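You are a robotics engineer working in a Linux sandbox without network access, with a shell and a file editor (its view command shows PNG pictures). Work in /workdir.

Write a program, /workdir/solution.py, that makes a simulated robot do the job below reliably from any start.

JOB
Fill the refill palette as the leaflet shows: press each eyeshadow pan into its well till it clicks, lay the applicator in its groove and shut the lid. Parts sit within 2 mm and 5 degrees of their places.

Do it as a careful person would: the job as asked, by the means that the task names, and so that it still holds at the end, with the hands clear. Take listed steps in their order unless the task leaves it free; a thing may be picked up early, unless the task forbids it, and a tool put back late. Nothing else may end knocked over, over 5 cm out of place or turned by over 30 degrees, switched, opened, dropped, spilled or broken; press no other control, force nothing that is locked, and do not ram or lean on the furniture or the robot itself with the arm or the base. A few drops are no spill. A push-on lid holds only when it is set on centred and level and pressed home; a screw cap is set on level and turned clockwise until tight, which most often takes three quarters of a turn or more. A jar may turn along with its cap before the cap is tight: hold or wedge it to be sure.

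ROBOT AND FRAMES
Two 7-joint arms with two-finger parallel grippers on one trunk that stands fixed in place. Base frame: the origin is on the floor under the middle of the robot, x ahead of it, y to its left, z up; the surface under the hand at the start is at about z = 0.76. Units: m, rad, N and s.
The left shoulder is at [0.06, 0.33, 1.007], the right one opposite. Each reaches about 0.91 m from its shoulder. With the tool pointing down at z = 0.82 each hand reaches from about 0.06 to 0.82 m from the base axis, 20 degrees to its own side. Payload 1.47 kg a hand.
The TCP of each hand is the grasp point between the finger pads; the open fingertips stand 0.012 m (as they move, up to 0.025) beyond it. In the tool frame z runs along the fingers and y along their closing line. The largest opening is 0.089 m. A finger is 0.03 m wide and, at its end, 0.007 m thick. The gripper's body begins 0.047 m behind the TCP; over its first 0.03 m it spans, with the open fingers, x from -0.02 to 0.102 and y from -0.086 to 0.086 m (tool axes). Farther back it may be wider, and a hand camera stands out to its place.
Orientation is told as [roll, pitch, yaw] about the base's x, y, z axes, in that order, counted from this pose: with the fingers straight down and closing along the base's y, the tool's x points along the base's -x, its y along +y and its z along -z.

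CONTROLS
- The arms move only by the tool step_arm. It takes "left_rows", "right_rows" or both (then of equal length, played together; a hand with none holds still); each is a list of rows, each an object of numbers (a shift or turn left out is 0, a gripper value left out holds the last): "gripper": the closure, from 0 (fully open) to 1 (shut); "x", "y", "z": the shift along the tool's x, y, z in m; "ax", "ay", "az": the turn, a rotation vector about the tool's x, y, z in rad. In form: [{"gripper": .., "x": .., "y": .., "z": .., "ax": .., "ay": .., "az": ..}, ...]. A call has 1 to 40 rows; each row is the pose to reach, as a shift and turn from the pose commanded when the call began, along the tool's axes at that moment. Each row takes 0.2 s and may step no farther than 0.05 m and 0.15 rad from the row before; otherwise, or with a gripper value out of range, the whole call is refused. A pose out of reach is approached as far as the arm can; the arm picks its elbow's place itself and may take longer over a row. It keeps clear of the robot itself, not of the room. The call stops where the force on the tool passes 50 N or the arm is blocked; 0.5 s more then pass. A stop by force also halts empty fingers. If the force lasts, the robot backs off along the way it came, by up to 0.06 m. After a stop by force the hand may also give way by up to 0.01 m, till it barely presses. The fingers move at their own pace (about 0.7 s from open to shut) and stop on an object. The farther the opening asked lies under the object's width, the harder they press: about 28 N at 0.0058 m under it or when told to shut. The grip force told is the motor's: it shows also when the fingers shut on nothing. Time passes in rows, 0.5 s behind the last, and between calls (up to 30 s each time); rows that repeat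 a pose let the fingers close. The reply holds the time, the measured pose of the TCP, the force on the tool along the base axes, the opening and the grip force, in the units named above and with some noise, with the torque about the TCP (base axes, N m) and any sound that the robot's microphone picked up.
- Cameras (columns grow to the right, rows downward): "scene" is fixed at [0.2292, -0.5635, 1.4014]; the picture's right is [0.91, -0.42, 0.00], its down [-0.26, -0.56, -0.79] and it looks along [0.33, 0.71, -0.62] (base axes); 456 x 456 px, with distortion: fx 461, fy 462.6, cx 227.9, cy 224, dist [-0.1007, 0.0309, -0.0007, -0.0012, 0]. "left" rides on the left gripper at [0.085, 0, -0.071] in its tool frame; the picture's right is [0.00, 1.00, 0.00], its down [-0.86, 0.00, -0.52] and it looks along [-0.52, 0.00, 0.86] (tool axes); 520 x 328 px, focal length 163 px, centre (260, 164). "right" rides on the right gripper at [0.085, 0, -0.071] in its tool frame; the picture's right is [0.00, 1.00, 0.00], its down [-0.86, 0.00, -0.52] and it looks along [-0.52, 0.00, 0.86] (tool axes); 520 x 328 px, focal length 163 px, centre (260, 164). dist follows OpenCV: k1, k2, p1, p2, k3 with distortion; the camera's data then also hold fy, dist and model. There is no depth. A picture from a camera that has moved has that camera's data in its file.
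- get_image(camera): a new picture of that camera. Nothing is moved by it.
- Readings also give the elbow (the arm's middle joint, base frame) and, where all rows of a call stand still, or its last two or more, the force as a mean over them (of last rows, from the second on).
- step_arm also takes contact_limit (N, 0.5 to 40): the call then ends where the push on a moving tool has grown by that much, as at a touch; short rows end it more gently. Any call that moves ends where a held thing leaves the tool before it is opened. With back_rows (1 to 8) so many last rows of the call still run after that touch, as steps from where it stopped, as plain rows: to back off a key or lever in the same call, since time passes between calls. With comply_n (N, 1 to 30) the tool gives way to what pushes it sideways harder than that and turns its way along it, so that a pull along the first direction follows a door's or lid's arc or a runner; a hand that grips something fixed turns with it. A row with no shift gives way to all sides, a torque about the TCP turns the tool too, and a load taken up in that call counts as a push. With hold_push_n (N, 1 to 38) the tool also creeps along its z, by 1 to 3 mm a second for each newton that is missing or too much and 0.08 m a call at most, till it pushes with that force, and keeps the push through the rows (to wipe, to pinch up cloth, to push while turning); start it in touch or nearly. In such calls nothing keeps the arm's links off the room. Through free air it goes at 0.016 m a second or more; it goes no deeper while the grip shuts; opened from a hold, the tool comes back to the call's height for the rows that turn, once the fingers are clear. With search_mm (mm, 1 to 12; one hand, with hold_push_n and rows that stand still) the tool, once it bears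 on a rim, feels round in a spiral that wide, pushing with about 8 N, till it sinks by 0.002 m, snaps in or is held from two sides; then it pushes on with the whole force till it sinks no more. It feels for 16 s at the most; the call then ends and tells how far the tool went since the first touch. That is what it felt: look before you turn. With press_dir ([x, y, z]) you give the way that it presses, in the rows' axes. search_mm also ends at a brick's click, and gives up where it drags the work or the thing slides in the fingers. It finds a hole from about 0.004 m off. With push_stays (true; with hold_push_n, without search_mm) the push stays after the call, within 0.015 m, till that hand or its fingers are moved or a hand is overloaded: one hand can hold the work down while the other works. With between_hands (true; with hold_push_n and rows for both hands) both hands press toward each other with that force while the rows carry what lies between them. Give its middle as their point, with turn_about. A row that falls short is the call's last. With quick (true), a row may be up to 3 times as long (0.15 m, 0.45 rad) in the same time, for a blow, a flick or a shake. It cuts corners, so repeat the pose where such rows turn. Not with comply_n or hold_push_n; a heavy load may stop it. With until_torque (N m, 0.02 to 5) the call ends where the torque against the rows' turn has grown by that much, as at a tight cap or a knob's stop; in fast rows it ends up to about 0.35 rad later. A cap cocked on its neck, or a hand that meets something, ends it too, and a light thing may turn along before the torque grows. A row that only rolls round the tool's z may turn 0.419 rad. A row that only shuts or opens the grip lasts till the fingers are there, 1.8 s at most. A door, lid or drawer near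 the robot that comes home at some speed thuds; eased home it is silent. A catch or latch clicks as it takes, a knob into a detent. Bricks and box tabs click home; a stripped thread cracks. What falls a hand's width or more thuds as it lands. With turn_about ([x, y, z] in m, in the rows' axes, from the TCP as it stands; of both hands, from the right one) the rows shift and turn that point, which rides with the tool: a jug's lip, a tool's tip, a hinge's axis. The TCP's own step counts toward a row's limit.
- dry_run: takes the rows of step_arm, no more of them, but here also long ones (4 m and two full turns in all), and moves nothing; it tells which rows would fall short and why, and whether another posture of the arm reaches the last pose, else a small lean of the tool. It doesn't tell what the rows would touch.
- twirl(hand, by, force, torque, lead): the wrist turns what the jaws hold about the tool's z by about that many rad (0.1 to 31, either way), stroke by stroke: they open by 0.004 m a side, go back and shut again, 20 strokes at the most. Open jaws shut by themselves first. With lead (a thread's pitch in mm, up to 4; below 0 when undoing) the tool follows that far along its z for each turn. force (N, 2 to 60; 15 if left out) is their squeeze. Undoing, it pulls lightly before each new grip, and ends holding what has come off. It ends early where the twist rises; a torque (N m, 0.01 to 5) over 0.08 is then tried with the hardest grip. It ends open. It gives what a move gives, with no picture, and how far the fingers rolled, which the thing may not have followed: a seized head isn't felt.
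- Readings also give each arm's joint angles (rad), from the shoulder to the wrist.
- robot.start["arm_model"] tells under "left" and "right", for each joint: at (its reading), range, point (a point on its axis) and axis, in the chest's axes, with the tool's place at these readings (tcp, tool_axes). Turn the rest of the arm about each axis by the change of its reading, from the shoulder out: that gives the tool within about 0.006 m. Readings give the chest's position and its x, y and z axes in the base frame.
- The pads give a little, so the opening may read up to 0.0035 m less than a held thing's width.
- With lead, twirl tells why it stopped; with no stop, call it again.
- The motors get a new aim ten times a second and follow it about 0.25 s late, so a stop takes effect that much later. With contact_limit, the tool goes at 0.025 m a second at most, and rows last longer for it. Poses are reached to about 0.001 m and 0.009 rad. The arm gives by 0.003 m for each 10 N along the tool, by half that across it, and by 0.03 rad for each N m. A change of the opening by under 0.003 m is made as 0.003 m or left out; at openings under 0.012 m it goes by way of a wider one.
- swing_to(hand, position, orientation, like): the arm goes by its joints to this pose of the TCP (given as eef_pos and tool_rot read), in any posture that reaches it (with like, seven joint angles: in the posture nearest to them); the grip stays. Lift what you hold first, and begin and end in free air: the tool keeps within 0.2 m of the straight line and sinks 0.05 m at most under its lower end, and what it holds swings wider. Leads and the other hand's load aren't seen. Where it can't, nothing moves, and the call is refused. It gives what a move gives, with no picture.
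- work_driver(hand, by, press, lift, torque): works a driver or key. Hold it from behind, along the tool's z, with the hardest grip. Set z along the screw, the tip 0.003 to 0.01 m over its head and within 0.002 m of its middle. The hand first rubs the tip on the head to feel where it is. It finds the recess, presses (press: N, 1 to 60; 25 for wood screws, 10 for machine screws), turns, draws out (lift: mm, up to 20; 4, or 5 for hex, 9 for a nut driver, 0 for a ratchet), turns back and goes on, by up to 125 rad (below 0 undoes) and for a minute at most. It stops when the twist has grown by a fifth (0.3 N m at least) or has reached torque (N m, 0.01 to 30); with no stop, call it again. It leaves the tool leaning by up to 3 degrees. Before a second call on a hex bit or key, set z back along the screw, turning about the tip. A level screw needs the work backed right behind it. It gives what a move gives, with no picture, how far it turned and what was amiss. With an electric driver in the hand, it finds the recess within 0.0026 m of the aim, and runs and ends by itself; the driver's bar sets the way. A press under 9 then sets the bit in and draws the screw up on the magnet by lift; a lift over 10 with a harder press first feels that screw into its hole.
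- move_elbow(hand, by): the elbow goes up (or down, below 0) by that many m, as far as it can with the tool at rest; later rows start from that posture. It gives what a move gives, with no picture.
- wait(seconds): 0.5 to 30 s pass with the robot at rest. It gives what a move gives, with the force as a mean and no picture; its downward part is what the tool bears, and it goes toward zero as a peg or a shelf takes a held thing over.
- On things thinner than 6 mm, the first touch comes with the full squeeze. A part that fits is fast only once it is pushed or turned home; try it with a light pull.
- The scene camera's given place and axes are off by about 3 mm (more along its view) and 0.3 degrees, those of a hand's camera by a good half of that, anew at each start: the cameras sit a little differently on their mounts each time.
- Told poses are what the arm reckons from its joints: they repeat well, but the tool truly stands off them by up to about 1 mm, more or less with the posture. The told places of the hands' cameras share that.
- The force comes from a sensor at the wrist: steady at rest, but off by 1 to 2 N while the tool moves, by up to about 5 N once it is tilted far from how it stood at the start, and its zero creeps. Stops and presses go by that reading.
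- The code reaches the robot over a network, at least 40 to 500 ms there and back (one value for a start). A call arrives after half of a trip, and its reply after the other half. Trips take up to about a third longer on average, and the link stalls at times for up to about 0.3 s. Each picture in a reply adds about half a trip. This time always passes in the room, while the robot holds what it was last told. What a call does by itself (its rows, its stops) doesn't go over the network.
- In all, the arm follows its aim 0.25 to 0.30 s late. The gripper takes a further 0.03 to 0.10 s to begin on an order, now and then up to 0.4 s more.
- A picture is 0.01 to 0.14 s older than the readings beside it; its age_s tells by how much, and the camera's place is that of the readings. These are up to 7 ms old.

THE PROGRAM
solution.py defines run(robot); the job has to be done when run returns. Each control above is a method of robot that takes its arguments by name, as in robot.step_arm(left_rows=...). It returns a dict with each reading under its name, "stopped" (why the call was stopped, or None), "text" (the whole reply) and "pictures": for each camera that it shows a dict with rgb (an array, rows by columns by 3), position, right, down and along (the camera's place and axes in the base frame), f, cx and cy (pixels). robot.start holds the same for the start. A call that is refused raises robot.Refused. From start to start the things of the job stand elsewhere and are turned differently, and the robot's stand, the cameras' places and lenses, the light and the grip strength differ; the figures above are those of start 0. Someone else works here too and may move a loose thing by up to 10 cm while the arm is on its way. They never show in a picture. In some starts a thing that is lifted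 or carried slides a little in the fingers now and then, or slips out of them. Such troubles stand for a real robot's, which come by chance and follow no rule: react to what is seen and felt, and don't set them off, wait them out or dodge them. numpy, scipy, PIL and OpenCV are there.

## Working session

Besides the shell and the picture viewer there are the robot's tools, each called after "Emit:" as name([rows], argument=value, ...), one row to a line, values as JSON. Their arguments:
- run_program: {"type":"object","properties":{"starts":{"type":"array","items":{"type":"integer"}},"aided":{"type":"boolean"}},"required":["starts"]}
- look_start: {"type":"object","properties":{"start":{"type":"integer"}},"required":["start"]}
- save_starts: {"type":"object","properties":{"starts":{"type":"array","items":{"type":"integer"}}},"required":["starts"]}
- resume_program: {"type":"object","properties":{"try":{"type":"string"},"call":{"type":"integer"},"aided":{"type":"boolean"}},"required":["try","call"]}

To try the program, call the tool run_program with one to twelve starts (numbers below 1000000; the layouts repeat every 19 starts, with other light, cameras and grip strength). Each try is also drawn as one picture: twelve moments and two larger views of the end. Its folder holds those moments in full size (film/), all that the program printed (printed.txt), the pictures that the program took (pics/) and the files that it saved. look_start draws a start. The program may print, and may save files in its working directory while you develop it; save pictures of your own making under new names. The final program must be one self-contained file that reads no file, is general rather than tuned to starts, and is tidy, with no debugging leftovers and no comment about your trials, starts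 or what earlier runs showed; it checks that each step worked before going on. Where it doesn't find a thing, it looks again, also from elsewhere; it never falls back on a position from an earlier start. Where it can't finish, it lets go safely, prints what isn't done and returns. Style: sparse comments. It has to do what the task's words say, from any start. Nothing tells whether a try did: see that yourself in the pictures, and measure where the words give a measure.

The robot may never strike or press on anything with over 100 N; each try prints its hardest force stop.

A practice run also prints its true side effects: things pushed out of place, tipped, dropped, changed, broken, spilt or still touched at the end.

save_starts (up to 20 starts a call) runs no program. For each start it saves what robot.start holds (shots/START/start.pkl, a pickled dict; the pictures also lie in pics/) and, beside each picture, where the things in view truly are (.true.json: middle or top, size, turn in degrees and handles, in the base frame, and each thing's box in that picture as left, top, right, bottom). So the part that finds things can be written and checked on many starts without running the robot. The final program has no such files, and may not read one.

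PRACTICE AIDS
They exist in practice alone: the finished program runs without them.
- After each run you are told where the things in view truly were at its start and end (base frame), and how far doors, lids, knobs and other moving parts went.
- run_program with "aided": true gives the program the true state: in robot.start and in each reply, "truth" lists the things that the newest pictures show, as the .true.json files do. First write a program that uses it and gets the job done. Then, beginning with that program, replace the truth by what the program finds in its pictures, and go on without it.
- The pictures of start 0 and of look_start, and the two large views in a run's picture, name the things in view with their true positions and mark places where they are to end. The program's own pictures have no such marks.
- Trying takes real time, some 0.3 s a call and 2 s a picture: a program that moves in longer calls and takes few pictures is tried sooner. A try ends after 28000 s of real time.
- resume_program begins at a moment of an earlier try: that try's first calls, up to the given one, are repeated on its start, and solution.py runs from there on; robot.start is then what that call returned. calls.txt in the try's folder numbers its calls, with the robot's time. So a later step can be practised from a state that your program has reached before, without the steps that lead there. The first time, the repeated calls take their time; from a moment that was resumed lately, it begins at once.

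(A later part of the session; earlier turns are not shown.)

```bash
cd /workdir && cat dev/hand.py dev/dbg.py
```

```text
class Unfinished(Exception):
    pass


class Dropped(Exception):
    pass


class Astray(Exception):
    """A thing is not to be had where it seemed to lie."""


def frame(pose):
    """The TCP's place and axes for a fingertip pose (x, y, z, yaw, lean)."""
    R = attitude(*pose[3:])
    return pose[:3] - TIP * R[:, 2], R


def at_height(pose, z):
    return np.r_[pose[:2], z, pose[3:]]


def between(poses, step=.04):
    """Steps through the poses, with each corner twice so that the arm does not cut it."""
    way = []
    for a, b in zip(poses, poses[1:]):
        n = max(np.linalg.norm((b - a)[:3]) / step, np.linalg.norm((b - a)[3:]) / .125)
        way += list(np.linspace(a, b, int(n) + 2)) if n > .02 else []
    return way + [poses[-1]]


def box_distance(points, low, high):
    out = np.maximum(np.subtract(low, points), np.subtract(points, high))
    return np.linalg.norm(out.clip(0), axis=-1) + out.max(-1).clip(None, 0)


class Hand:
    def __init__(self, robot, side, heard):
        self.robot, self.side, self.heard = robot, side, heard
        self.sign = 1 if side == 'left' else -1
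        start = robot.start
        self.shoulder = start['chest position'] + np.dot(start['arm_model'][side]['point'][0], start['chest axes'])
        self.lift, self.white, self.offsets = 0., None, []
        self.parked, self.load, self.pose = False, None, np.zeros(5)
        self.read(start)

    def read(self, reply):
        side = self.side
        self.p = np.array(reply[side + '_eef_pos'])
        R = self.R = Rotation.from_euler('xyz', reply[side + '_tool_rot']).as_matrix() @ DOWN
        self.pose = self.near([*self.p + TIP * R[:, 2], np.arctan2(-R[0, 1], R[1, 1]), np.arctan2(-R[2, 0], -R[2, 2])])
        self.width, self.joints = reply[side + '_gripper_width'], np.array(reply[side + '_joint angles'])
        self.stopped = reply.get('stopped')
        self.listen(reply)
        self.reply, self.force = reply, np.array(reply[side + '_contact_force'])  #dbg

    def balls(self, width):
        """Spheres (x, y, z, radius) in the tool frame that cover the hand and its load."""
        half = width / 2
        pair = [(x, half + y, z, r) for x in (-.008, .008)
                for y, z, r in ((.0035, .018, .007), (.006, 0, .01), (.008, -.02, .012))]
        pair += [(0, half + .022, -.045, .018), (0, .045, -.075, .02), (0, .018, -.07, .025)]
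        single = [(0, 0, -.105, .045), (0, 0, -.16, .045), (0, 0, -.22, .055), (-.04, 0, -.12, .028),
                  (.09, 0, -.075, .024), (.06, 0, -.11, .015)]
        if self.load is not None:
            single += [(k * x, y, z, 0) for x, y, z in self.load for k in (1, .7, .4)]
        return np.vstack([pair, np.array(pair) * [1, -1, 1, 1], single])

    def listen(self, reply):
        self.heard += re.findall('snap|pop|click', ' '.join(re.findall('^heard.*', reply['text'], re.M)))

    def stretch(self, pose):
        """How long the arm must be from shoulder to wrist."""
        p, R = frame(pose)
        d = p - .2468 * R[:, 2] - self.shoulder
        along = d @ R[:, 2]
        return np.hypot(along, np.sqrt(d @ d - along ** 2) - .076)

    def twist(self, pose):
        """About where the last joint stands in that pose."""
        p, R = frame(pose)
        d = (p - self.shoulder) @ R
        return -np.arctan2(d[1], d[0])

    def near(self, pose):
        return np.r_[pose[:3], self.pose[3] + wrap(pose[3] - self.pose[3]), pose[4]]

    def wound(self, pose):
        """The pose with its yaw counted the way round that the last joint can go."""
        pose = self.near(pose)
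        miss = -self.sign * self.joints[6] - self.twist(pose) - (pose[3] - self.pose[3])
        pose[3] += 2 * np.pi * round(miss / (2 * np.pi))
        return pose

    def eased(self, pose):
        """The pose's frame, tilted outward where the arm would be too short otherwise."""
        R = attitude(*pose[3:])
        out = (pose[:3] - self.shoulder) * [1, 1, 0]
        tilt = max(self.stretch(pose) - REACH, 0) / .26
        R = Rotation.from_rotvec(np.cross([0, 0, -tilt], out / np.linalg.norm(out))).as_matrix() @ R
        return pose[:3] - TIP * R[:, 2], R

    def play(self, frames, width=None, **how):
        steps = [(self.p, self.R)]
        for p, R in frames:
            q, S = steps[-1]
            spin = Rotation.from_matrix(S.T @ R).as_rotvec()
            n = int(max(np.linalg.norm(p - q) / .048, np.linalg.norm(spin) / .145)) + 1
            steps += [(q + (p - q) * k / n, S @ Rotation.from_rotvec(spin * k / n).as_matrix()) for k in range(1, n + 1)]
        rows = []
        for p, R in steps[1:41]:
            row = np.r_[(p - self.p) @ self.R, Rotation.from_matrix(self.R.T @ R).as_rotvec()]
            rows.append(dict(zip(('x', 'y', 'z', 'ax', 'ay', 'az'), row.tolist())))
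        if width is not None:
            for row, opening in zip(rows, np.resize(width, len(rows))):
                row['gripper'] = float(np.clip(1 - opening / .0895, 0, 1))
        self.read(self.robot.step_arm(**{self.side + '_rows': rows}, **how))
        trace(self, len(rows), how)  #dbg
        if self.load is not None and self.width < .005:
            self.load = None
            raise Dropped(self.pose[:2])

    def move(self, *poses, width=None, step=.04, **how):
        """Goes through the poses; tells whether it arrived."""
        self.parked = False
        way = between([self.pose, *poses], step)[1:] or [poses[-1]]
        while way:
            count = sum(np.cumsum([abs(b[3] - a[3]) for a, b in zip([self.pose] + way, way[:34])]) < 2.9)
            self.play([self.eased(pose) for pose in way[:count]], width, **how)
            if self.stopped or np.linalg.norm(self.pose[:3] - way[count - 1][:3]) > .01:
                return False
            way = way[count:]
        return np.linalg.norm(self.pose[:3] - poses[-1][:3]) < .004 and abs(self.pose[3] - poses[-1][3]) < .04

    def straighten(self):
        """Brings the elbow over the line from shoulder to wrist, from where the arm reaches farthest."""
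        if abs(self.joints[2]) > .5:
            out = self.p - self.shoulder
            like = [-self.sign * np.arctan2(out[1], out[0]), -.48, 0, self.joints[3], 0, 1.15, self.joints[6]]
            angles = Rotation.from_matrix(self.R @ DOWN).as_euler('xyz')
            try:
                self.read(self.robot.swing_to(hand=self.side, position=self.p.tolist(), orientation=angles.tolist(),
                                              like=[float(angle) for angle in like]))
            except self.robot.Refused:
                self.read(self.robot.move_elbow(hand=self.side, by=.2))
            trace(self, 0, 'STRAIGHTEN')  #dbg

    def rise(self, z):
        self.move(at_height(self.pose, max(z, self.pose[2])), step=.01)

    def touch(self, low):
        """Goes down gently till it meets something; gives the fingertips' height."""
        self.move(at_height(self.pose, low), step=.004, contact_limit=3)
        return self.pose[2]

    def let_go(self):
        self.load = None
        self.still(3, self.width + .0038)

    def snapped(self):
        return self.heard[-1:] == ['snap']

    def still(self, rows, width=None, **how):
        self.play([(self.p, self.R)] * rows, width, **how)

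    def push(self, force):
        """Presses down; the line slants toward the shoulder, since the arm gives outward under load."""
        inward = (self.shoulder - self.p) * [1, 1, 0]
        way = .22 * inward / np.linalg.norm(inward) - [0, 0, 1]
        self.play([(self.p + depth * way, self.R) for depth in np.arange(1, 17) * .002], contact_limit=force)

    def tip_over(self, z):
        """Takes the pan between the open fingers at height z, and stands it on its next side."""
        start, end = (np.r_[self.pose[:2], LOW, self.pose[3], lean] for lean in STROKE)
        self.rise(LOW)
        self.move(start, width=.04)
        self.touch(z)
        self.still(1, 0)
        if abs(self.width - 2 * PAN_HALF) < .003:
            self.move(at_height(start, z + .015), at_height(end, z + .02), step=.01)
            self.touch(TABLE + .01)
        self.look('tipped')  #dbg
        self.let_go()

    def look(self, tag=''):
        reply = self.robot.get_image(camera=self.side)
        self.listen(reply)
        picture = reply['pictures'][self.side]
        tool = self.p, self.R, self.width
        plain = View(picture, *tool, white=self.white)
        self.white = plain.white
        self.offsets.append(finger_offset(plain))
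        view = View(picture, *tool, self.lift, np.median(self.offsets), self.white)
        keep(tag, self, reply, view)  #dbg
        if self.load is not None:
            view.hide(self.p + self.load @ self.R.T)
        return view

import pickle, traceback
LOG, TRUE, OUT = [], {}, []
np.set_printoptions(precision=1, suppress=True, linewidth=200)
def note(*a): OUT.append(' '.join(map(str, a)))
def trace(h, n, how):
    r = h.reply
    extra = [l for l in r['text'].split('\n') if not l.startswith(('left_', 'right_', 'chest', 'clock', 'right joints', 'left joints'))]
    note(f"    {h.side[0]} t{r['clock']} n{n} {h.pose[:3]*1000} y{np.degrees(h.pose[3]):.1f} l{np.degrees(h.pose[4]):.1f} j{h.joints[[0,1,2]]}{-h.sign*h.joints[6]:.2f} f{h.force} w{h.width*1000:.1f}", how or '', ' | '.join(extra)[:260])
def keep(tag, h, r, view):
    r = dict(r); r.update(arm=(h.p, h.R, h.width), side=h.side, trim=h.lift, shift=view.side, white=view.white, filled=list(JOB[0].filled), pal=JOB[0].palette, load=h.load, leaflet=JOB[0].leaflet)
    LOG.append((tag, r)); note(f'  look {len(LOG)-1} {tag} side {view.side*1000:.1f}')
    for t in r.get('truth', []):
        n = t['name']
        if 'centre' not in t or not ('eyeshadow' in n or 'refill' in n): continue
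        o = TRUE.get(n)
        if n.split()[0] in JOB[0].filled and o and abs(o['centre'][2] - t['centre'][2]) < .002: o = None
        if o and (np.linalg.norm(np.subtract(o['centre'], t['centre'])) > .004 or o.get('now') != t.get('now')) and (h.load is None or np.linalg.norm(t['centre'] - h.pose[:3]) > .02) and np.linalg.norm(np.subtract(o['centre'], t['centre'])[:2]) + abs(o['centre'][2] - t['centre'][2]) * (o['centre'][2] < .785) + ('lid' in n) > .004: note('  TRUTH', n, o['centre'], '->', t['centre'], t.get('yaw'), t.get('tilt'), t.get('now', ''))
        TRUE[n] = t
def error(name, pose, *more):
    t = TRUE.get({'palette': 'refill palette', 'applicator': 'eyeshadow applicator'}.get(name, name + ' eyeshadow pan'))
    per = {'palette': 360, 'applicator': 180}.get(name, 90)
    note('  found', name, pose * [1000, 1000, 57.3], 'err', t and np.r_[(pose[:2] - t['centre'][:2]) * 1000, wrap(np.degrees(pose[2]) - t['yaw'], per)], *more)
def seat(name):
    t, p = TRUE.get('eyeshadow applicator' if name == 'applicator' else name + ' eyeshadow pan'), TRUE.get('refill palette')
    if t and p: note('  SEAT', name, (local(np.r_[p['centre'][:2], np.radians(p['yaw'])], t['centre']) - WELLS.get(name, GROOVE)) * 1000, t['centre'][2], t.get('tilt'))
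JOB = []
def dump():
    with open('log.pkl', 'wb') as f: pickle.dump(LOG, f)
    with open('trace.txt', 'w') as f: f.write('\n'.join(OUT) + '\n')

def inhand(hand, name, held):
    t = truth_of(name)
    if t: note('  INHAND', name, ((t['centre'] - hand.pose[:3]) @ hand.R - held - [0, 0, .0065 if name in WELLS else .0044]) * 1000, 'tilt', t.get('tilt'))
def truth_of(name): return TRUE.get({'palette': 'refill palette', 'applicator': 'eyeshadow applicator'}.get(name, name + ' eyeshadow pan'))
```

```bash
cd /workdir && sed -n 1,340p dev/job.py
```

```text
def title(name):
    return name + ' pan' if name in WELLS else name


def half_size(name):
    return np.full(2, PAN_HALF) if name in WELLS else APPLICATOR_HALF


def usual_top(name):
    return TRAY + PAN_HEIGHT if name in WELLS else TOP + 2 * APPLICATOR_HALF[1]


class Job:
    def __init__(self, robot):
        self.heard = []
        self.hands = [Hand(robot, side, self.heard) for side in ('left', 'right')]
        self.palette = self.leaflet = None
        self.drawn = np.zeros(2)
        self.things, self.tops = {}, {name: usual_top(name) for name in PLACES}
        self.lifted, self.filled, self.blocked, self.duds = set(), [], [], []
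        self.rimless, self.fallen, self.lid_down = None, False, False

    # Room to move

    def gaps(self, hand, poses, width, palette=None, lid=True):
        """For each pose, the distance of the hand and its load from the leaflet and the open lid."""
        palette = self.palette if palette is None else palette
        balls = hand.balls(width)
        points = np.array([p + balls[:, :3] @ R.T for p, R in map(hand.eased, poses)])
        foot, axes = self.leaflet
        reach = LEAFLET_WIDTH / 2 + .03
        gap = box_distance((points - foot) @ axes, (-reach, 0, 0), (reach, LEAFLET_LENGTH, .2))
        if lid and not self.lid_down:
            x, y = np.moveaxis(local(palette, points) - [0, PALETTE[1]], -1, 0)
            across = np.stack([y, points[..., 2] - TOP], -1) @ turn(np.pi - LID_OPEN)
            gap = np.minimum(gap, box_distance(np.dstack([x, across]), (-PALETTE[0], 0, -LID_THICK), (PALETTE[0], .116, 0)))
        return (gap - balls[:, 3]).min(1)

    def finger_room(self, name, goal, opening):
        """The open fingertips' distance from the low things that they might land on."""
        tips = place(goal[[0, 1, 3]], lattice(np.linspace(-.015, .015, 5), np.outer((-1, 1), opening / 2 + np.array([0, .007])).ravel()), 0)
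        boxes = [(self.palette, PALETTE, TOP)]
        boxes += [(np.r_[place(self.palette, WELLS[c], 0)[:2], self.palette[2]], PAN_HALF, SEATED) for c in self.filled]
        boxes += [(pose, half_size(other), SEATED) for other, pose in self.things.items() if other != name]
        return min([box_distance(local(pose, tips), -half, half).min() for pose, half, top in boxes if top > goal[2]] + [1])

    def park(self, hand):
        if not hand.parked:
            rest = hand.wound(np.array([.38, .42 * hand.sign, .95, -.9 * hand.sign, 0]))
            rest[3] = hand.pose[3] + np.clip(rest[3] - hand.pose[3], -1.5, 1.5)
            hand.parked = hand.move(at_height(hand.pose, max(HIGH, hand.pose[2])), rest)
            if hand.parked:
                hand.straighten()

    def free(self, hand, way, width):
        """Whether the way keeps a margin, which may be narrow only toward its ends."""
        poses = np.array(between(way, .015))
        gaps = self.gaps(hand, poses, width)
        margin = np.min([gaps[k] + .2 * np.linalg.norm((poses - poses[k])[:, :2], axis=1) for k in (0, -1)], 0)
        return (gaps > (margin - .003).clip(.002, .018)).all()

    def detours(self, hand, goal):
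        """Pairs of poses on ways round the lid's ends that stay over the table, shortest first."""
        start = hand.pose
        pairs = [np.linspace(start, goal, 4)[1:3, :2]]
        pairs += [place(self.palette, [(x * side, y) for y in ys], 0)[:, :2] for side in (-1, 1) for x in (.145, .17, .2)
                  for ys in ((.16, .04), (.11, .02), (.03, -.02), (.02, .14))]
        pairs.sort(key=lambda pair: np.linalg.norm(np.diff([start[:2], *pair, goal[:2]], axis=0), axis=1).sum())
        for pair in pairs:
            for shares in ((.3, .7), (0, 0), (1, 1), (0, 1), (.5, .5), (0, .5), (.5, 1)):
                vias = np.c_[pair, [max(LOW, min(start[2], goal[2]))] * 2, start[3:] + np.outer(shares, (goal - start)[3:])]
                if all(via[0] > self.leaflet[0][0] - TABLE_DEPTH and hand.stretch(via) < REACH
                       and abs(hand.twist(via)) < 2.95 and abs(hand.wound(via)[3] - via[3]) < 1 for via in vias):
                    yield vias

    def route(self, hand, goal, width):
        """A free way to goal: over the lid, or with a load as low as may be, lest it fall far."""
        close = np.linalg.norm((goal - hand.pose)[:2]) < .065 and abs(wrap(goal[3] - hand.pose[3])) < .2
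        goal = hand.near(goal) if close else hand.wound(goal)
        options = [(0, [])] if close else []
        if hand.load is not None:
            detours = [[], *self.detours(hand, goal)]
            options += [(z, vias) for z in (LOW, CLEAR, .83, .86) for vias in detours]
        for z, vias in options + [(HIGH, [])]:
            way = [at_height(pose, max(z, pose[2])) for pose in (hand.pose, *vias, goal)]
            if z == HIGH or self.gaps(hand, way, width).min() > 0 and self.free(hand, [hand.pose, *way, goal], width):
                if hand.load is not None: note('  ROUTE', z, len(vias))  #dbg
                return [*way, goal]

    def travel(self, hand, goal, width=None):
        """Takes the hand to goal, if need be by way of a better posture; tells whether it arrived."""
        opening = hand.width if width is None else width
        twisted = abs(hand.joints[0]) > 2.4 or abs(hand.joints[2]) > 1.3
        for anew in (twisted and hand.load is None, True):
            for other in self.hands:
                if other is not hand or anew:
                    self.park(other)
            way = self.route(hand, goal, opening)
            tight = self.gaps(hand, between(way[-2:], .02), opening).min() < .006
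            arrived = hand.move(*way[:-1] if tight else way, width=width, step=.04 if hand.load is None else .022)
            if arrived and tight:
                arrived = hand.move(way[-1], step=.01, contact_limit=6)
            if arrived or 'force' in (hand.stopped or ''):
                return arrived
        return False

    def spot(self, xy, z, yaw, lean=0., palette=None):
        palette = self.palette if palette is None else palette
        return np.r_[place(palette, xy, z), palette[2] + yaw, lean]

    # Finding things

    def allowed(self, points, name):
        """Rules out the things pictured on the leaflet and the empty groove, which looks like the applicator."""
        foot, axes = self.leaflet
        d = (place(np.zeros(3), points[..., :2], SEATED) - foot) @ axes
        ok = (d[..., 2] < -.01) | (abs(d[..., 0]) > LEAFLET_WIDTH / 2 + .03)
        if name == 'applicator' and name not in self.lifted:
            ok &= (abs(local(self.palette, points) - GROOVE) > GROOVE_HALF).any(-1)
        return ok

    def likely(self, points, name):
        """Favours places near where the thing last was, and not those where it was sought in vain."""
        weight = self.allowed(points, name) * .5 ** sum(apart(points, xy) < .02 for xy in self.duds)
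        return weight / (1 + (apart(points, self.things[name]) / .15) ** 2) if name in self.things else weight

    def notice(self, view, centre, radius, breadths=(PAN_HALF,)):
        """For each thing, the score and flat pose of its best match near centre."""
        found = {'applicator': match_applicator(view, centre, radius, TRAY + .011, self.likely)}
        poses, scores, _ = match_pans(view, centre, radius, TRAY + PAN_HEIGHT, breadths)
        for colour, score in scores.items():
            score = score * self.likely(poses, colour)
            found[colour] = score.max(), poses[score.argmax()]
        return found

    def locate(self, view, name, near, top, radius):
        """The exact flat pose of a thing close by, if the view shows it."""
        if name in WELLS:
            poses, scores, _ = match_pans(view, near[:2], radius, top)
            scores = scores[name] * self.allowed(poses, name)
            fits = [(scores[k], fit_pan(view, poses[k], top)) for k in np.argsort(-scores)[:8]]
            score, pose = best_of((score * share ** 3, pose) for score, (pose, _, share, _) in fits)
        else:
            axis = top - APPLICATOR_HALF[1]
            score, pose = match_applicator(view, near[:2], radius, axis, self.allowed)
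            pose = fit_applicator(view, pose, axis)
        error(name, pose, round(score, 2))  #dbg
        return pose if score > .23 else None

    def survey(self):
        pairs = []
        for hand in self.hands:
            self.park(hand)
        for x, y, lean in ((.46, .13, .5), (.56, .17, .2)):
            for hand in self.hands:
                goal = hand.wound(np.array([x, y * hand.sign, .95, 0, lean]))
                hand.move(at_height(hand.pose, max(HIGH, hand.pose[2])), goal, width=0)
            pairs.append([hand.look('survey') for hand in self.hands])
        score, *self.leaflet = find_leaflet(pairs)
        note('leaflet', score, self.leaflet[0] * 1000)  #dbg
        views = sum(pairs, [])
        self.palette = best_of(match_palette(view, self.filled, np.array([.58, 0]), .25, ALL_WAYS, .002) for view in views)[1]
        found = [self.notice(view, np.array([.6, 1.2 * view.p[1]]), .28) for view in views]
        for name in PLACES:
            score, pose = best_of(matches[name] for matches in found)
            if score > .38:
                self.things[name] = pose
                error(name, pose, score)  #dbg
        for hand in self.hands:
            self.inspect(hand, .006)

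    def see_palette(self, hand, view, play=.001, wide=False):
        """Updates the palette's pose and the camera's height from the view, if it shows the palette."""
        searches = [(.015, self.palette[2] + np.radians(np.arange(-6, 7, 2)), .001), (.13, ALL_WAYS, .002)]
        for radius, yaws, step in searches[wide:]:
            view.p[2] = view.told[2] + hand.lift
            score, pose = match_palette(view, self.filled, self.palette[:2], radius, yaws, step)
            pose, count, share, _ = fit_palette(view, pose, self.filled, play)
            error('palette', pose, round(score), count, round(share, 2), round((view.p - view.told)[2] * 1000, 1))  #dbg
            if score > 350 and count > 120 and share > .55:
                self.palette, hand.lift = pose, (view.p - view.told)[2]
                return True
        return False

    def inspect(self, hand, play=.001):
        """Looks at the palette from above, from other sides too if need be."""
        for aside in (0, .05, -.05, .1, -.1):
            out = self.palette[:2] - hand.shoulder[:2]
            yaw = np.arctan2(out[1], out[0]) + .4 * hand.sign
            goal = np.r_[place(np.r_[self.palette[:2], yaw], (.02, aside), HIGH), yaw, 0]
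            while hand.stretch(goal) > REACH + .02 or self.gaps(hand, [goal], hand.width, lid=False)[0] < .02:
                goal[:2] -= .01 * out / np.linalg.norm(out)
            self.travel(hand, goal)
            if self.see_palette(hand, hand.look('inspect'), play, wide=True):
                return
        raise Unfinished('the palette was not found')

    def hover(self, hand, where, width=None):
        """Goes to a pose over the palette, following the palette if it has moved; gives the view from there."""
        for _ in range(4):
            goal = where()
            arrived = self.travel(hand, goal, width)
            view = hand.look('hover')
            if not self.see_palette(hand, view):
                self.inspect(hand)
            elif arrived and np.linalg.norm((where() - goal)[:2]) < .012 and abs(wrap(where()[3] - goal[3])) < .15:
                return view
        raise Unfinished('the hand could not get over the palette')

    def search(self, name):
        """Looks over the table from one place after another for a loose thing."""
        self.tops.pop(name, None)
        stations = [(x, y) for x in (.6, .48, .68) for y in (.22, -.22, 0)]
        if name in self.things:
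            last = self.things[name]
            stations = [(last[0] - .02, last[1])] + sorted(stations, key=lambda xy: apart(xy, last))
        found = []
        for x, y in stations:
            hand = self.hands[int(y < 0)]
            goal = np.array([x, y, HIGH + .02, 0, .1])
            while self.gaps(hand, [goal], .05)[0] < .02 and goal[0] > .4:
                goal[0] -= .01
            self.travel(hand, goal, .05)
            breadths = BREADTHS if self.fallen else BREADTHS[:1]
            found.append(self.notice(hand.look('search ' + name), goal[:2] - [.02, 0], .25, breadths)[name])
            score, pose = best_of(found)
            if score > max(.42 - .04 * len(found), .1):
                self.things[name] = pose
                error(name, pose, score)  #dbg
                return
        raise Unfinished(f'the {title(name)} was not found')

    # Sliding the palette

    def owner(self, name):
        if name not in self.things:
            self.search(name)
        return min(self.hands, key=lambda hand: np.linalg.norm(self.things[name][:2] - hand.shoulder[:2]))

    def seat(self, hand, name, z, lean=0., palette=None):
        """The fingertips' pose over the place where the thing belongs."""
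        if name in WELLS:
            return self.spot(WELLS[name], z, np.pi / 2, lean, palette)
        ways = [self.spot(GROOVE, z, yaw, lean, palette) for yaw in (0, np.pi)]
        return min(ways, key=lambda pose: attitude(pose[3])[0, 0] + 2 * (abs(hand.twist(pose)) > 2.9))

    def workable(self, shift, work):
        """Whether each (hand, thing, lean) can be put in with the palette shifted so far."""
        palette = self.palette + [*shift, 0]
        seats = [(hand, self.seat(hand, name, TOP, lean, palette)) for hand, name, lean in work]
        return all(hand.stretch(pose) < EASY_REACH and self.gaps(hand, [pose], .032, palette, lid=False)[0] > .012
                   for hand, pose in seats)

    def make_room(self, hand, name, lean):
        """Draws the palette nearer if the hands cannot reach the places still to fill."""
        work = [(self.owner(n), n, 0.) for n in self.things if n != name and n in WELLS] + [(hand, name, lean)]
        if not self.workable((0, 0), work[-1:] if self.filled else work):
            shift = next((s for s in np.arange(.01, .25, .01) if self.workable((-s, 0), work)), .1)
            self.slide(np.array([-shift - .01, 0]))

    def slide_back(self):
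        """Returns the palette toward where it lay, as far as its groove stays within reach."""
        work, away = [(self.owner('applicator'), 'applicator', 0.)], np.linalg.norm(self.drawn)
        for way in np.arange(away - .025, .01, -.005):
            if self.workable(-self.drawn / away * (way + .008), work):
                return self.slide(-self.drawn / away * way)

    def slide(self, shift):
        """Takes the palette by the wall in front of its groove and slides it."""
        note('SLIDE', shift * 1000)  #dbg
        depth, opening = TOP - .0035, .0135

        def trouble(hand, xy, yaw):
            ends = [self.spot(xy, depth, yaw, palette=self.palette + [*k * shift, 0]) for k in (0, 1)]
            return (abs(xy[0]) + 20 * max(max(map(hand.stretch, ends)) - .61, 0)
                    + (max(abs(hand.twist(pose)) for pose in ends) > 2.95)
                    + 20 * max(.025 - self.gaps(hand, ends, opening, lid=False).min(), 0))

        for _ in range(4):
            hand, xy, yaw = min(((hand, (x, -.0522), yaw) for hand in self.hands for x in (-.03, 0, .03)
                                 for yaw in (0, np.pi)), key=lambda hold: trouble(*hold))
            self.hover(hand, lambda: self.spot(xy, TOP + .025, yaw), opening)
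            hand.move(hand.near(self.spot(xy, TOP + .011, yaw)), step=.01)
            if hand.touch(depth) < depth + .0015:
                hand.still(1, 0)
                if abs(hand.width - .0085) < .003:
                    start = hand.pose
                    hand.move(start + [*shift, 0, 0, 0], step=.008, contact_limit=10)
                    went = (hand.pose - start)[:2]
                    self.palette, self.drawn, shift = self.palette + [*went, 0], self.drawn + went, shift - went
                hand.let_go()
            hand.rise(TOP + .025)
            if self.see_palette(hand, hand.look('slid')) and np.linalg.norm(shift) < .008:
                return
        raise Unfinished('the palette could not be slid')

    # Picking

    def holds(self, hand, name, z, oblong):
        """Fingertip poses round a thing: upright as far as the arm allows, or leaning to get a stray pan out."""
        pose, pan = self.things[name], name in WELLS
        for yaw in pose[2] + np.add.outer(np.arange(0, 4, 1 + oblong) * np.pi / 2, (0, -.09, .09)).ravel():
            for leans in [np.arange(7 if pan else 1) * .04] + [(-.3,), (-.55,), (-.8,)] * (pan and name not in self.tops):
                goals = [np.r_[pose[:2], z + .008 * abs(lean), yaw, lean] for lean in leans]
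                yield from [goal for goal in goals if hand.stretch(goal) < REACH][:1]

    def grasp(self, name, z, oblong):
        """The best hand, fingertip pose and opening to take a thing."""
        openings = [.046] * (name not in self.tops) + [.038, .0325] if name in WELLS else [.024, .014]
        options = []
        for hand in self.hands:
            for goal in self.holds(hand, name, z, oblong):
                gap = self.gaps(hand, between([goal, at_height(goal, HIGH)], .02), openings[0]).min()
                twist, yaw = hand.twist(goal), goal[3]
                cost = (60 * max(.025 - gap, 0) + 4 * abs(goal[4]) + 3 * abs(wrap(yaw - self.things[name][2], np.pi / 2))
                        + (abs(twist) > 3) + 15 * max(hand.stretch(goal) - .62, 0) + (hand is not self.owner(name))
                        + .05 * abs(twist - hand.twist(self.seat(hand, name, TOP)))
                        + 2 * (goal[4] >= 0 and len(self.blocked) > 1))
                for extra, opening in zip((0, .3, .6), openings if gap > .002 else ()):
                    extra += 300 * np.clip(.002 - self.finger_room(name, goal, opening), 0, .005)
                    extra += sum(abs(wrap(a - yaw, np.pi if w else 2 * np.pi)) < .3
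                                 for a, w in self.blocked if w in (opening, None))
                    options.append((-cost - extra, hand, goal, opening))
        if not options:
            raise Astray
        return best_of(options)[1:]

    def approach(self, name):
        """Measures the thing from just above it; gives the hand, its grasp and opening if it lies as expected."""
        top = self.tops.get(name, usual_top(name) + .004)
        hand, goal, opening = self.grasp(name, top - .006, name not in WELLS)
        if name in self.tops:
            self.make_room(hand, name, goal[4])
        arrived = self.travel(hand, at_height(goal, top + .033), opening)
        pose = self.locate(hand.look('above ' + name), name, self.things[name], top, .05)
        if pose is None or not arrived:
            self.blocked.append((goal[3], None))
        if pose is None:
```

```bash
cd /workdir && sed -n 340,690p dev/job.py
```

```text
        if pose is None:
            if self.fallen:
                # Glare on a pan that lies face down hides its colour.
                self.rimless = -np.inf
            raise Astray
        self.things[name] = pose
        askew = wrap(pose[2] - goal[3], np.pi / 2 if name in WELLS else np.pi)
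        if apart(pose, goal) > .015:
            self.tops.pop(name, None)
        elif arrived and abs(askew) < .25:
            goal[:2] = pose[:2]
            if abs(hand.twist(goal + [0, 0, 0, askew, 0])) < 3:
                goal[3] += askew
            return hand, hand.near(goal), opening

    def grip(self, hand, name, goal, opening, top):
        """Takes the thing; gives where the middle of its top lies from the fingertips, in tool axes."""
        half, measured = half_size(name), self.tops.pop(name, None)
        hand.move(at_height(goal, top + .007 + .015 * abs(goal[4])), step=.01)
        if hand.touch(goal[2]) < top - .0038 + .008 * abs(goal[4]):
            hand.still(1, 0)
            # A low grip that is too wide has caught a tray's rim as well.
            if -.003 < hand.width - 2 * half[1] < (.0018 if measured or top < SEATED - .001 else .013):
                hand.look('gripped ' + name)  #dbg
                held = (np.r_[self.things[name][:2], top] - hand.pose[:3]) @ hand.R * [1, 0, 1]
                note('  HELD', name, held * 1000)  #dbg
                hand.load = held + block(np.zeros(3), 0, half, TIP, TIP + min(2 * half[1], PAN_HEIGHT))
                self.lifted.add(name)
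                self.heard.clear()
                return held
            hand.still(3, opening)
        note('  MISSED', name, round((top - hand.pose[2]) * 1000, 1), goal[4])  #dbg
        self.blocked.append((goal[3], opening if goal[4] >= 0 else None))
        hand.rise(top + .02)

    # Things that have been moved or have fallen

    def feel(self, hand, name, goal):
        """How high the thing lies, by a light touch."""
        self.travel(hand, at_height(goal, CLEAR + .005), 0)
        top = hand.touch(TABLE + .003) + .0005 - .015 * np.sin(abs(goal[4]))
        note('  FELT', name, round(top * 1000, 1), (truth_of(name) or {}).get('foot_top_z'))  #dbg
        hand.rise(hand.pose[2] + .01)
        xy = local(self.palette, goal)
        floor = TOP if (abs(xy) < PALETTE).all() else TRAY
        if any(apart(xy, WELLS[colour]) < .024 for colour in self.filled):
            floor = SEATED
        if not floor + .0022 < top < CLEAR:
            raise Astray
        return top

    def roll(self, hand, name, goal):
        """Rolls the applicator sideways under a fingertip, away from what keeps the fingers from taking it."""
        way = np.r_[turn(goal[3])[:, 1], 0, 0, 0] * (-1) ** len(self.blocked)
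        way = max(way, -way, key=lambda side: min(self.finger_room(name, goal + .008 * side, .014), .005))
        hand.move(at_height(goal + .002 * way, hand.pose[2]), width=0)
        hand.still(3, 0)
        z = hand.touch(TABLE + .003)
        hand.move(at_height(goal + .018 * way, z - .0003), step=.002, contact_limit=5)
        note('  ROLL', way[:2], round(z * 1000, 1))  #dbg
        hand.rise(CLEAR)

    def overlook(self, name):
        """A view from straight above the thing."""
        hand, xy = self.owner(name), self.things[name][:2]
        inward = hand.shoulder[:2] - xy
        yaws = np.arctan2(inward[1], inward[0]) + np.array([0, .7, -.7, 1.4, -1.4, 2.1, -2.1])
        goals = [np.r_[place(np.r_[xy, yaw], (.0586, 0), z), yaw, -.25] for z in (.83, .87, HIGH) for yaw in yaws]
        gaps = [self.gaps(hand, between([goal, at_height(goal, HIGH)], .02), .05).min() for goal in goals]
        costs = [max(.015 - gap, 0) + max(hand.stretch(goal) - REACH, 0) for goal, gap in zip(goals, gaps)]
        self.travel(hand, goals[np.argmin(costs)], .05)
        return hand.look('over ' + name)

    def examine(self, colour):
        """Finds out how a pan lies and, unless that is flat and face up, sets it down anew; tells whether it is in."""
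        view = self.overlook(colour)
        poses, scores, breadths = match_pans(view, self.things[colour][:2], .024, SEATED, BREADTHS, any_colour=.2)
        best = scores[colour].argmax()
        error(colour, poses[best], 'OVER', [round(max(scores[colour][breadths == b], default=0), 2) for b in BREADTHS])  #dbg
        if scores[colour][best] < .1:
            raise Astray
        pose, oblong = poses[best], breadths[best] < PAN_HALF
        self.things[colour] = pose
        if apart(local(self.palette, pose), WELLS[colour]) < .007 and self.press_home(self.owner(colour), colour):
            return True
        hand, goal, _ = self.grasp(colour, TOP, oblong)
        top = self.feel(hand, colour, goal)
        flat = top < PAN_LEVELS[-1] + .0012 and goal[4] >= 0
        if flat:
            top = PAN_LEVELS[abs(PAN_LEVELS - top).argmin()]
            _, _, share, swell = fit_pan(view, pose, top)
            note('  RIM', colour, round(swell * 1000, 2), round(share, 2), (truth_of(colour) or {}).get('tilt'))  #dbg
            if swell < self.rimless or not self.fallen:
                self.tops[colour] = top
                return False
        depth = top - .006 if top < SEATED - .001 else max(top - .008, TOP + .0015)
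        hand, goal, opening = self.grasp(colour, depth, oblong)
        self.travel(hand, at_height(goal, top + .025), opening)
        if self.grip(hand, colour, hand.near(goal), opening, top) is not None:
            self.rimless, self.fallen = swell + .00015 if flat else self.rimless, True
            self.set_down(hand, colour, inverted=flat)
        elif scores[colour][best] < .6:
            raise Astray
        return False

    def bare_spot(self, hand):
        """A pose over the bare table in front of the trays, with room to tip the hand."""
        def trouble(pose):
            ends = [np.r_[pose[:2], TOP, pose[3], lean] for lean in STROKE]
            room = box_distance(local(self.palette, pose), -PALETTE, PALETTE)
            return (max(.08 - room, 0) + max(.025 - self.gaps(hand, ends, .04).min(), 0)
                    + sum(max(abs(hand.stretch(end) - .38) - .24, 0) + (abs(hand.twist(end)) > 2.7) for end in ends))

        return min((np.array([self.leaflet[0][0] - x, y * hand.sign, CLEAR, yaw * hand.sign, 0]) for x in (.33, .36, .3)
                    for y in (.2, .15, .25, .1, .3) for yaw in np.radians((90, 45, 225))), key=trouble)

    def set_down(self, hand, name, inverted=False):
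        """Puts the load on the bare table; a pan that is inverted or stands on its side is then tipped over."""
        hand.rise(CLEAR)
        self.travel(hand, np.r_[self.bare_spot(hand)[:4], hand.pose[4]])
        upright = hand.touch(TABLE + .003) > TABLE + .016 + .008 * abs(hand.pose[4]) and name in WELLS
        note('  SETDOWN', round(hand.pose[2] * 1000, 1), inverted, upright)  #dbg
        hand.let_go()
        self.things[name], self.blocked, self.duds = hand.pose[[0, 1, 3]], [], []
        for height in (.008, .016) if inverted else (.016,) if upright else ():
            hand.tip_over(TABLE + height)
        hand.rise(CLEAR)

    # Putting in

    def press_in(self, hand, colour, lean, held):
        """Presses the held pan into its well and lets go of it; tells whether it snapped in."""
        def proud():
            return (hand.pose[:3] + hand.R @ held)[2] - SEATED

        self.hover(hand, lambda: self.seat(hand, colour, TOP + .024, lean))
        inhand(hand, colour, held)  #dbg
        goal = hand.near(self.seat(hand, colour, SEATED, lean))
        goal[:3] -= attitude(*goal[3:]) @ held
        hand.move(at_height(goal, goal[2] + .018), at_height(goal, goal[2] + .011), step=.005)
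        hand.move(goal, step=.003, contact_limit=3)
        note('  touch', round(proud() * 1000, 1), (goal - hand.pose)[:3] @ hand.R * 1000)  #dbg
        hand.push(20)
        if not hand.snapped() and proud() > .0028:
            hand.still(9, hold_push_n=24, search_mm=4, press_dir=(-hand.R[2]).tolist())
        if not hand.snapped() and proud() < .0048:
            hand.push(27)
        note('  PRESS', colour, hand.side, round(proud() * 1000, 1), hand.heard)  #dbg
        if not hand.snapped() and (proud() > .0028 or self.fallen):
            # A fallen pan that goes down without a click lies face down.
            self.set_down(hand, colour, inverted=proud() < .0028)
            return False
        self.things[colour] = hand.pose[[0, 1, 3]]
        hand.let_go()
        hand.rise(TOP + .03)
        return hand.snapped()

    def press_home(self, hand, colour):
        """Presses on a pan that lies loose in its well; tells whether it is home."""
        view = self.hover(hand, lambda: self.seat(hand, colour, TOP + .04), 0)
        goal = hand.near(self.seat(hand, colour, TOP + .025))
        pose = self.locate(view, colour, goal, SEATED + .001, .015)
        if pose is None or np.linalg.norm(pose[:2] - goal[:2]) > .003 or abs(wrap(pose[2] - goal[3], np.pi / 2)) > .12:
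            return False
        hand.move(goal, step=.01)
        if hand.touch(SEATED - .002) < SEATED + .003:
            for force in (20, 28):
                if not hand.snapped():
                    hand.push(force)
        down = abs(hand.pose[2] - SEATED) < .0012
        note('  HOME', colour, round(hand.pose[2] * 1000, 1), hand.heard)  #dbg
        hand.rise(TOP + .03)
        return hand.snapped() or down and not self.fallen

    def lay_in(self, hand, name, held):
        """Lays the held applicator in its groove; tells whether it lies right."""
        self.hover(hand, lambda: self.seat(hand, name, TOP + .025))
        inhand(hand, name, held)  #dbg
        goal = hand.near(self.seat(hand, name, TOP + .0005))
        goal[:2] -= (attitude(*goal[3:]) @ held)[:2]
        hand.move(at_height(goal, TOP + .016), at_height(goal, TOP + .01), step=.004)
        hand.move(goal, step=.002, contact_limit=3)
        self.things[name] = hand.pose[[0, 1, 3]]
        hand.let_go()
        hand.rise(TOP + .03)
        return self.true_up(hand, name)

    def true_up(self, hand, name):
        """Nudges the applicator by its end to the middle of its groove; tells whether it lies there."""
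        bias = 0
        for nudges in range(6):
            view = self.hover(hand, lambda: self.seat(hand, name, TOP + .05), .014)
            goal = hand.near(self.seat(hand, name, TOP + .014))
            pose = self.locate(view, name, goal, TOP + .004, .015)
            seat(name)  #dbg
            if pose is None:
                return False
            along, across = local(self.palette, pose) - GROOVE
            note('  LIES', round(along * 1000, 1), round(across * 1000, 1))  #dbg
            if abs(across) > .004 or abs(wrap(pose[2] - goal[3], np.pi)) > .09:
                return False
            if abs(along) < .0013:
                hand.move(goal, width=0, step=.01)
                sunk = hand.touch(TOP) < TOP + .0047
                note('  SUNK', round(hand.pose[2] * 1000, 1))  #dbg
                hand.rise(TOP + .03)
                return sunk
            bias += along if nudges else 0
            outward = np.r_[turn(self.palette[2])[:, 0] * np.sign(along), 0, 0, 0]
            goal += outward * (APPLICATOR_HALF[0] + FINGER_HALF - bias * np.sign(along))
            start = goal + outward * (abs(along) + .006)
            hand.move(start, width=0, step=.01, contact_limit=6)
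            hand.move(at_height(goal, hand.touch(TOP - .002) + .001), step=.001, contact_limit=4)
            note('  NUDGE', round(hand.pose[2] * 1000, 1), (hand.pose - goal)[:2] * 1000, round(hand.stretch(goal), 3), self.gaps(hand, [goal], 0) * 1000)  #dbg
            hand.move(at_height(start, TOP + .006), at_height(start, TOP + .05), step=.01)
        return False

    def attempt(self, name):
        """Takes one step toward having the thing in its place; tells whether it is in."""
        if name not in self.things:
            self.search(name)
        if name in WELLS and name not in self.tops:
            return self.examine(name)
        over = self.approach(name)
        if over is None:
            return False
        hand, goal, opening = over
        if name not in self.tops:
            top = self.feel(hand, name, goal)
            if top < SEATED - .002 and apart(local(self.palette, goal), GROOVE) < .012 and self.true_up(hand, name):
                return True
            self.tops[name] = top
            return False
        held = self.grip(hand, name, goal, opening, self.tops[name])
        if held is not None:
            return self.press_in(hand, name, goal[4], held) if name in WELLS else self.lay_in(hand, name, held)
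        if name not in WELLS and name in self.lifted:
            self.roll(hand, name, goal)
        return False

    def fill(self, name):
        note('==', name)  #dbg
        self.blocked, self.duds, self.rimless, self.fallen = [], [], RIMLESS.get(name), False
        self.heard.clear()
        for _ in range(35):
            try:
                if self.attempt(name):
                    self.filled.append(name)
                    del self.things[name]
                    hand = next(hand for hand in self.hands if not hand.parked)
                    self.see_palette(hand, hand.look('seated ' + name))
                    seat(name)  #dbg
                    return
            except Dropped as fall:
                note('  LOST', name)  #dbg
                self.things[name] = np.r_[fall.args[0], 0]
                self.blocked, self.duds, self.fallen = [], [], True
                self.search(name)
            except Astray:
                note('  DUD', name)  #dbg
                self.duds.append(self.things[name][:2])
                self.search(name)
        raise Unfinished(f'the {title(name)} could not be put in')

    # The lid

    def lid_way(self, x, yaw):
        """Poses and openings in which the fingers straddle the lid's free edge and follow it down."""
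        angles = np.linspace(LID_OPEN, .3, 32)
        widths = np.interp(angles, [.3, .5, .8], [.085, .06, .04])
        ys = PALETTE[1] - LID_LENGTH * np.cos(angles) - np.interp(angles, [1.1, LID_OPEN], [0, .014]) + widths / 2
        zs = TOP + LID_LENGTH * np.sin(angles) - np.interp(angles, [.3, .8], [.008, .014]) + fingertip(widths) - TIP
        return [self.spot((x, y), z, yaw) for y, z in zip(ys, zs)], widths

    def lower_lid(self):
        """Guides the lid down till it rests on the pans' side; gives the hand that did it, and its yaw."""
        def trouble(hand, x, yaw):
            way = self.lid_way(x, yaw)[0]
            return (abs(x) + 5 * max(max(map(hand.stretch, way)) - .6, 0) + (max(abs(hand.twist(p)) for p in way) > 2.9)
                    + 20 * max(.03 - self.gaps(hand, way, .06, lid=False).min(), 0))

        hand, x, yaw = min(((hand, x, yaw) for hand in self.hands for x in (-.06, -.035, .035, .06) for yaw in (0, np.pi)),
                           key=lambda hold: trouble(*hold))
        note('  lid by', hand.side, x, yaw, trouble(hand, x, yaw))  #dbg
        self.hover(hand, lambda: at_height(self.lid_way(x, yaw)[0][0], HIGH), .04)
        way, widths = self.lid_way(x, yaw)
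        hand.move(hand.near(way[0]), step=.005, contact_limit=4)
        hand.play([hand.eased(pose) for pose in way], widths, contact_limit=8)
        hand.move(hand.pose + [*turn(self.palette[2]) @ [0, -.012], 0, 0, 0], step=.002, contact_limit=4)
        hand.rise(TOP + .05)
        return hand, yaw

    def shut_lid(self):
        note('== lid')  #dbg
        for _ in range(3):
            hand, yaw = self.lower_lid()
            hand.heard.clear()
            hand.look('lid')  #dbg
            hand.move(hand.near(self.spot((0, -.05), TOP + .048, yaw)), width=0)
            self.lid_down = hand.touch(SHUT - .004) > SHUT - .002
            for force in (4, 8, 14, 22):
                if self.lid_down and 'click' not in hand.heard:
                    hand.push(force)
            shut = self.lid_down and ('click' in hand.heard or hand.pose[2] < SHUT + .0008)
            note('  LID', hand.pose[2], hand.heard)  #dbg
            hand.rise(TOP + .06)
            hand.look('shut')  #dbg
            if shut:
                return
            if self.lid_down:
                break
        raise Unfinished('the lid did not click shut')

    def work(self):
        self.survey()
        for colour in WELLS:
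            self.fill(colour)
        self.slide_back()
        self.fill('applicator')
        self.shut_lid()

    def leave(self):
        """Puts down whatever is still held and takes the hands clear."""
        for hand in self.hands:
            with contextlib.suppress(Dropped, hand.robot.Refused):
                if hand.load is not None:
                    self.set_down(hand, next(name for name in PLACES if name not in self.filled))
        for hand in self.hands:
            with contextlib.suppress(Dropped, hand.robot.Refused):
                self.park(hand)


def run(robot):
    job = Job(robot)
    JOB.append(job)  #dbg
    try:
        job.work()
    except (Unfinished, robot.Refused) as trouble:
        left = [title(name) for name in PLACES if name not in job.filled] + ['lid']
        print(f'Stopped: {trouble}. Not done: {", ".join(left)}.')
    except Exception:  #dbg
        traceback.print_exc()  #dbg
    else:
        print('All pans and the applicator are in, and the lid is shut.')
    job.leave()
    dump()  #dbg
```

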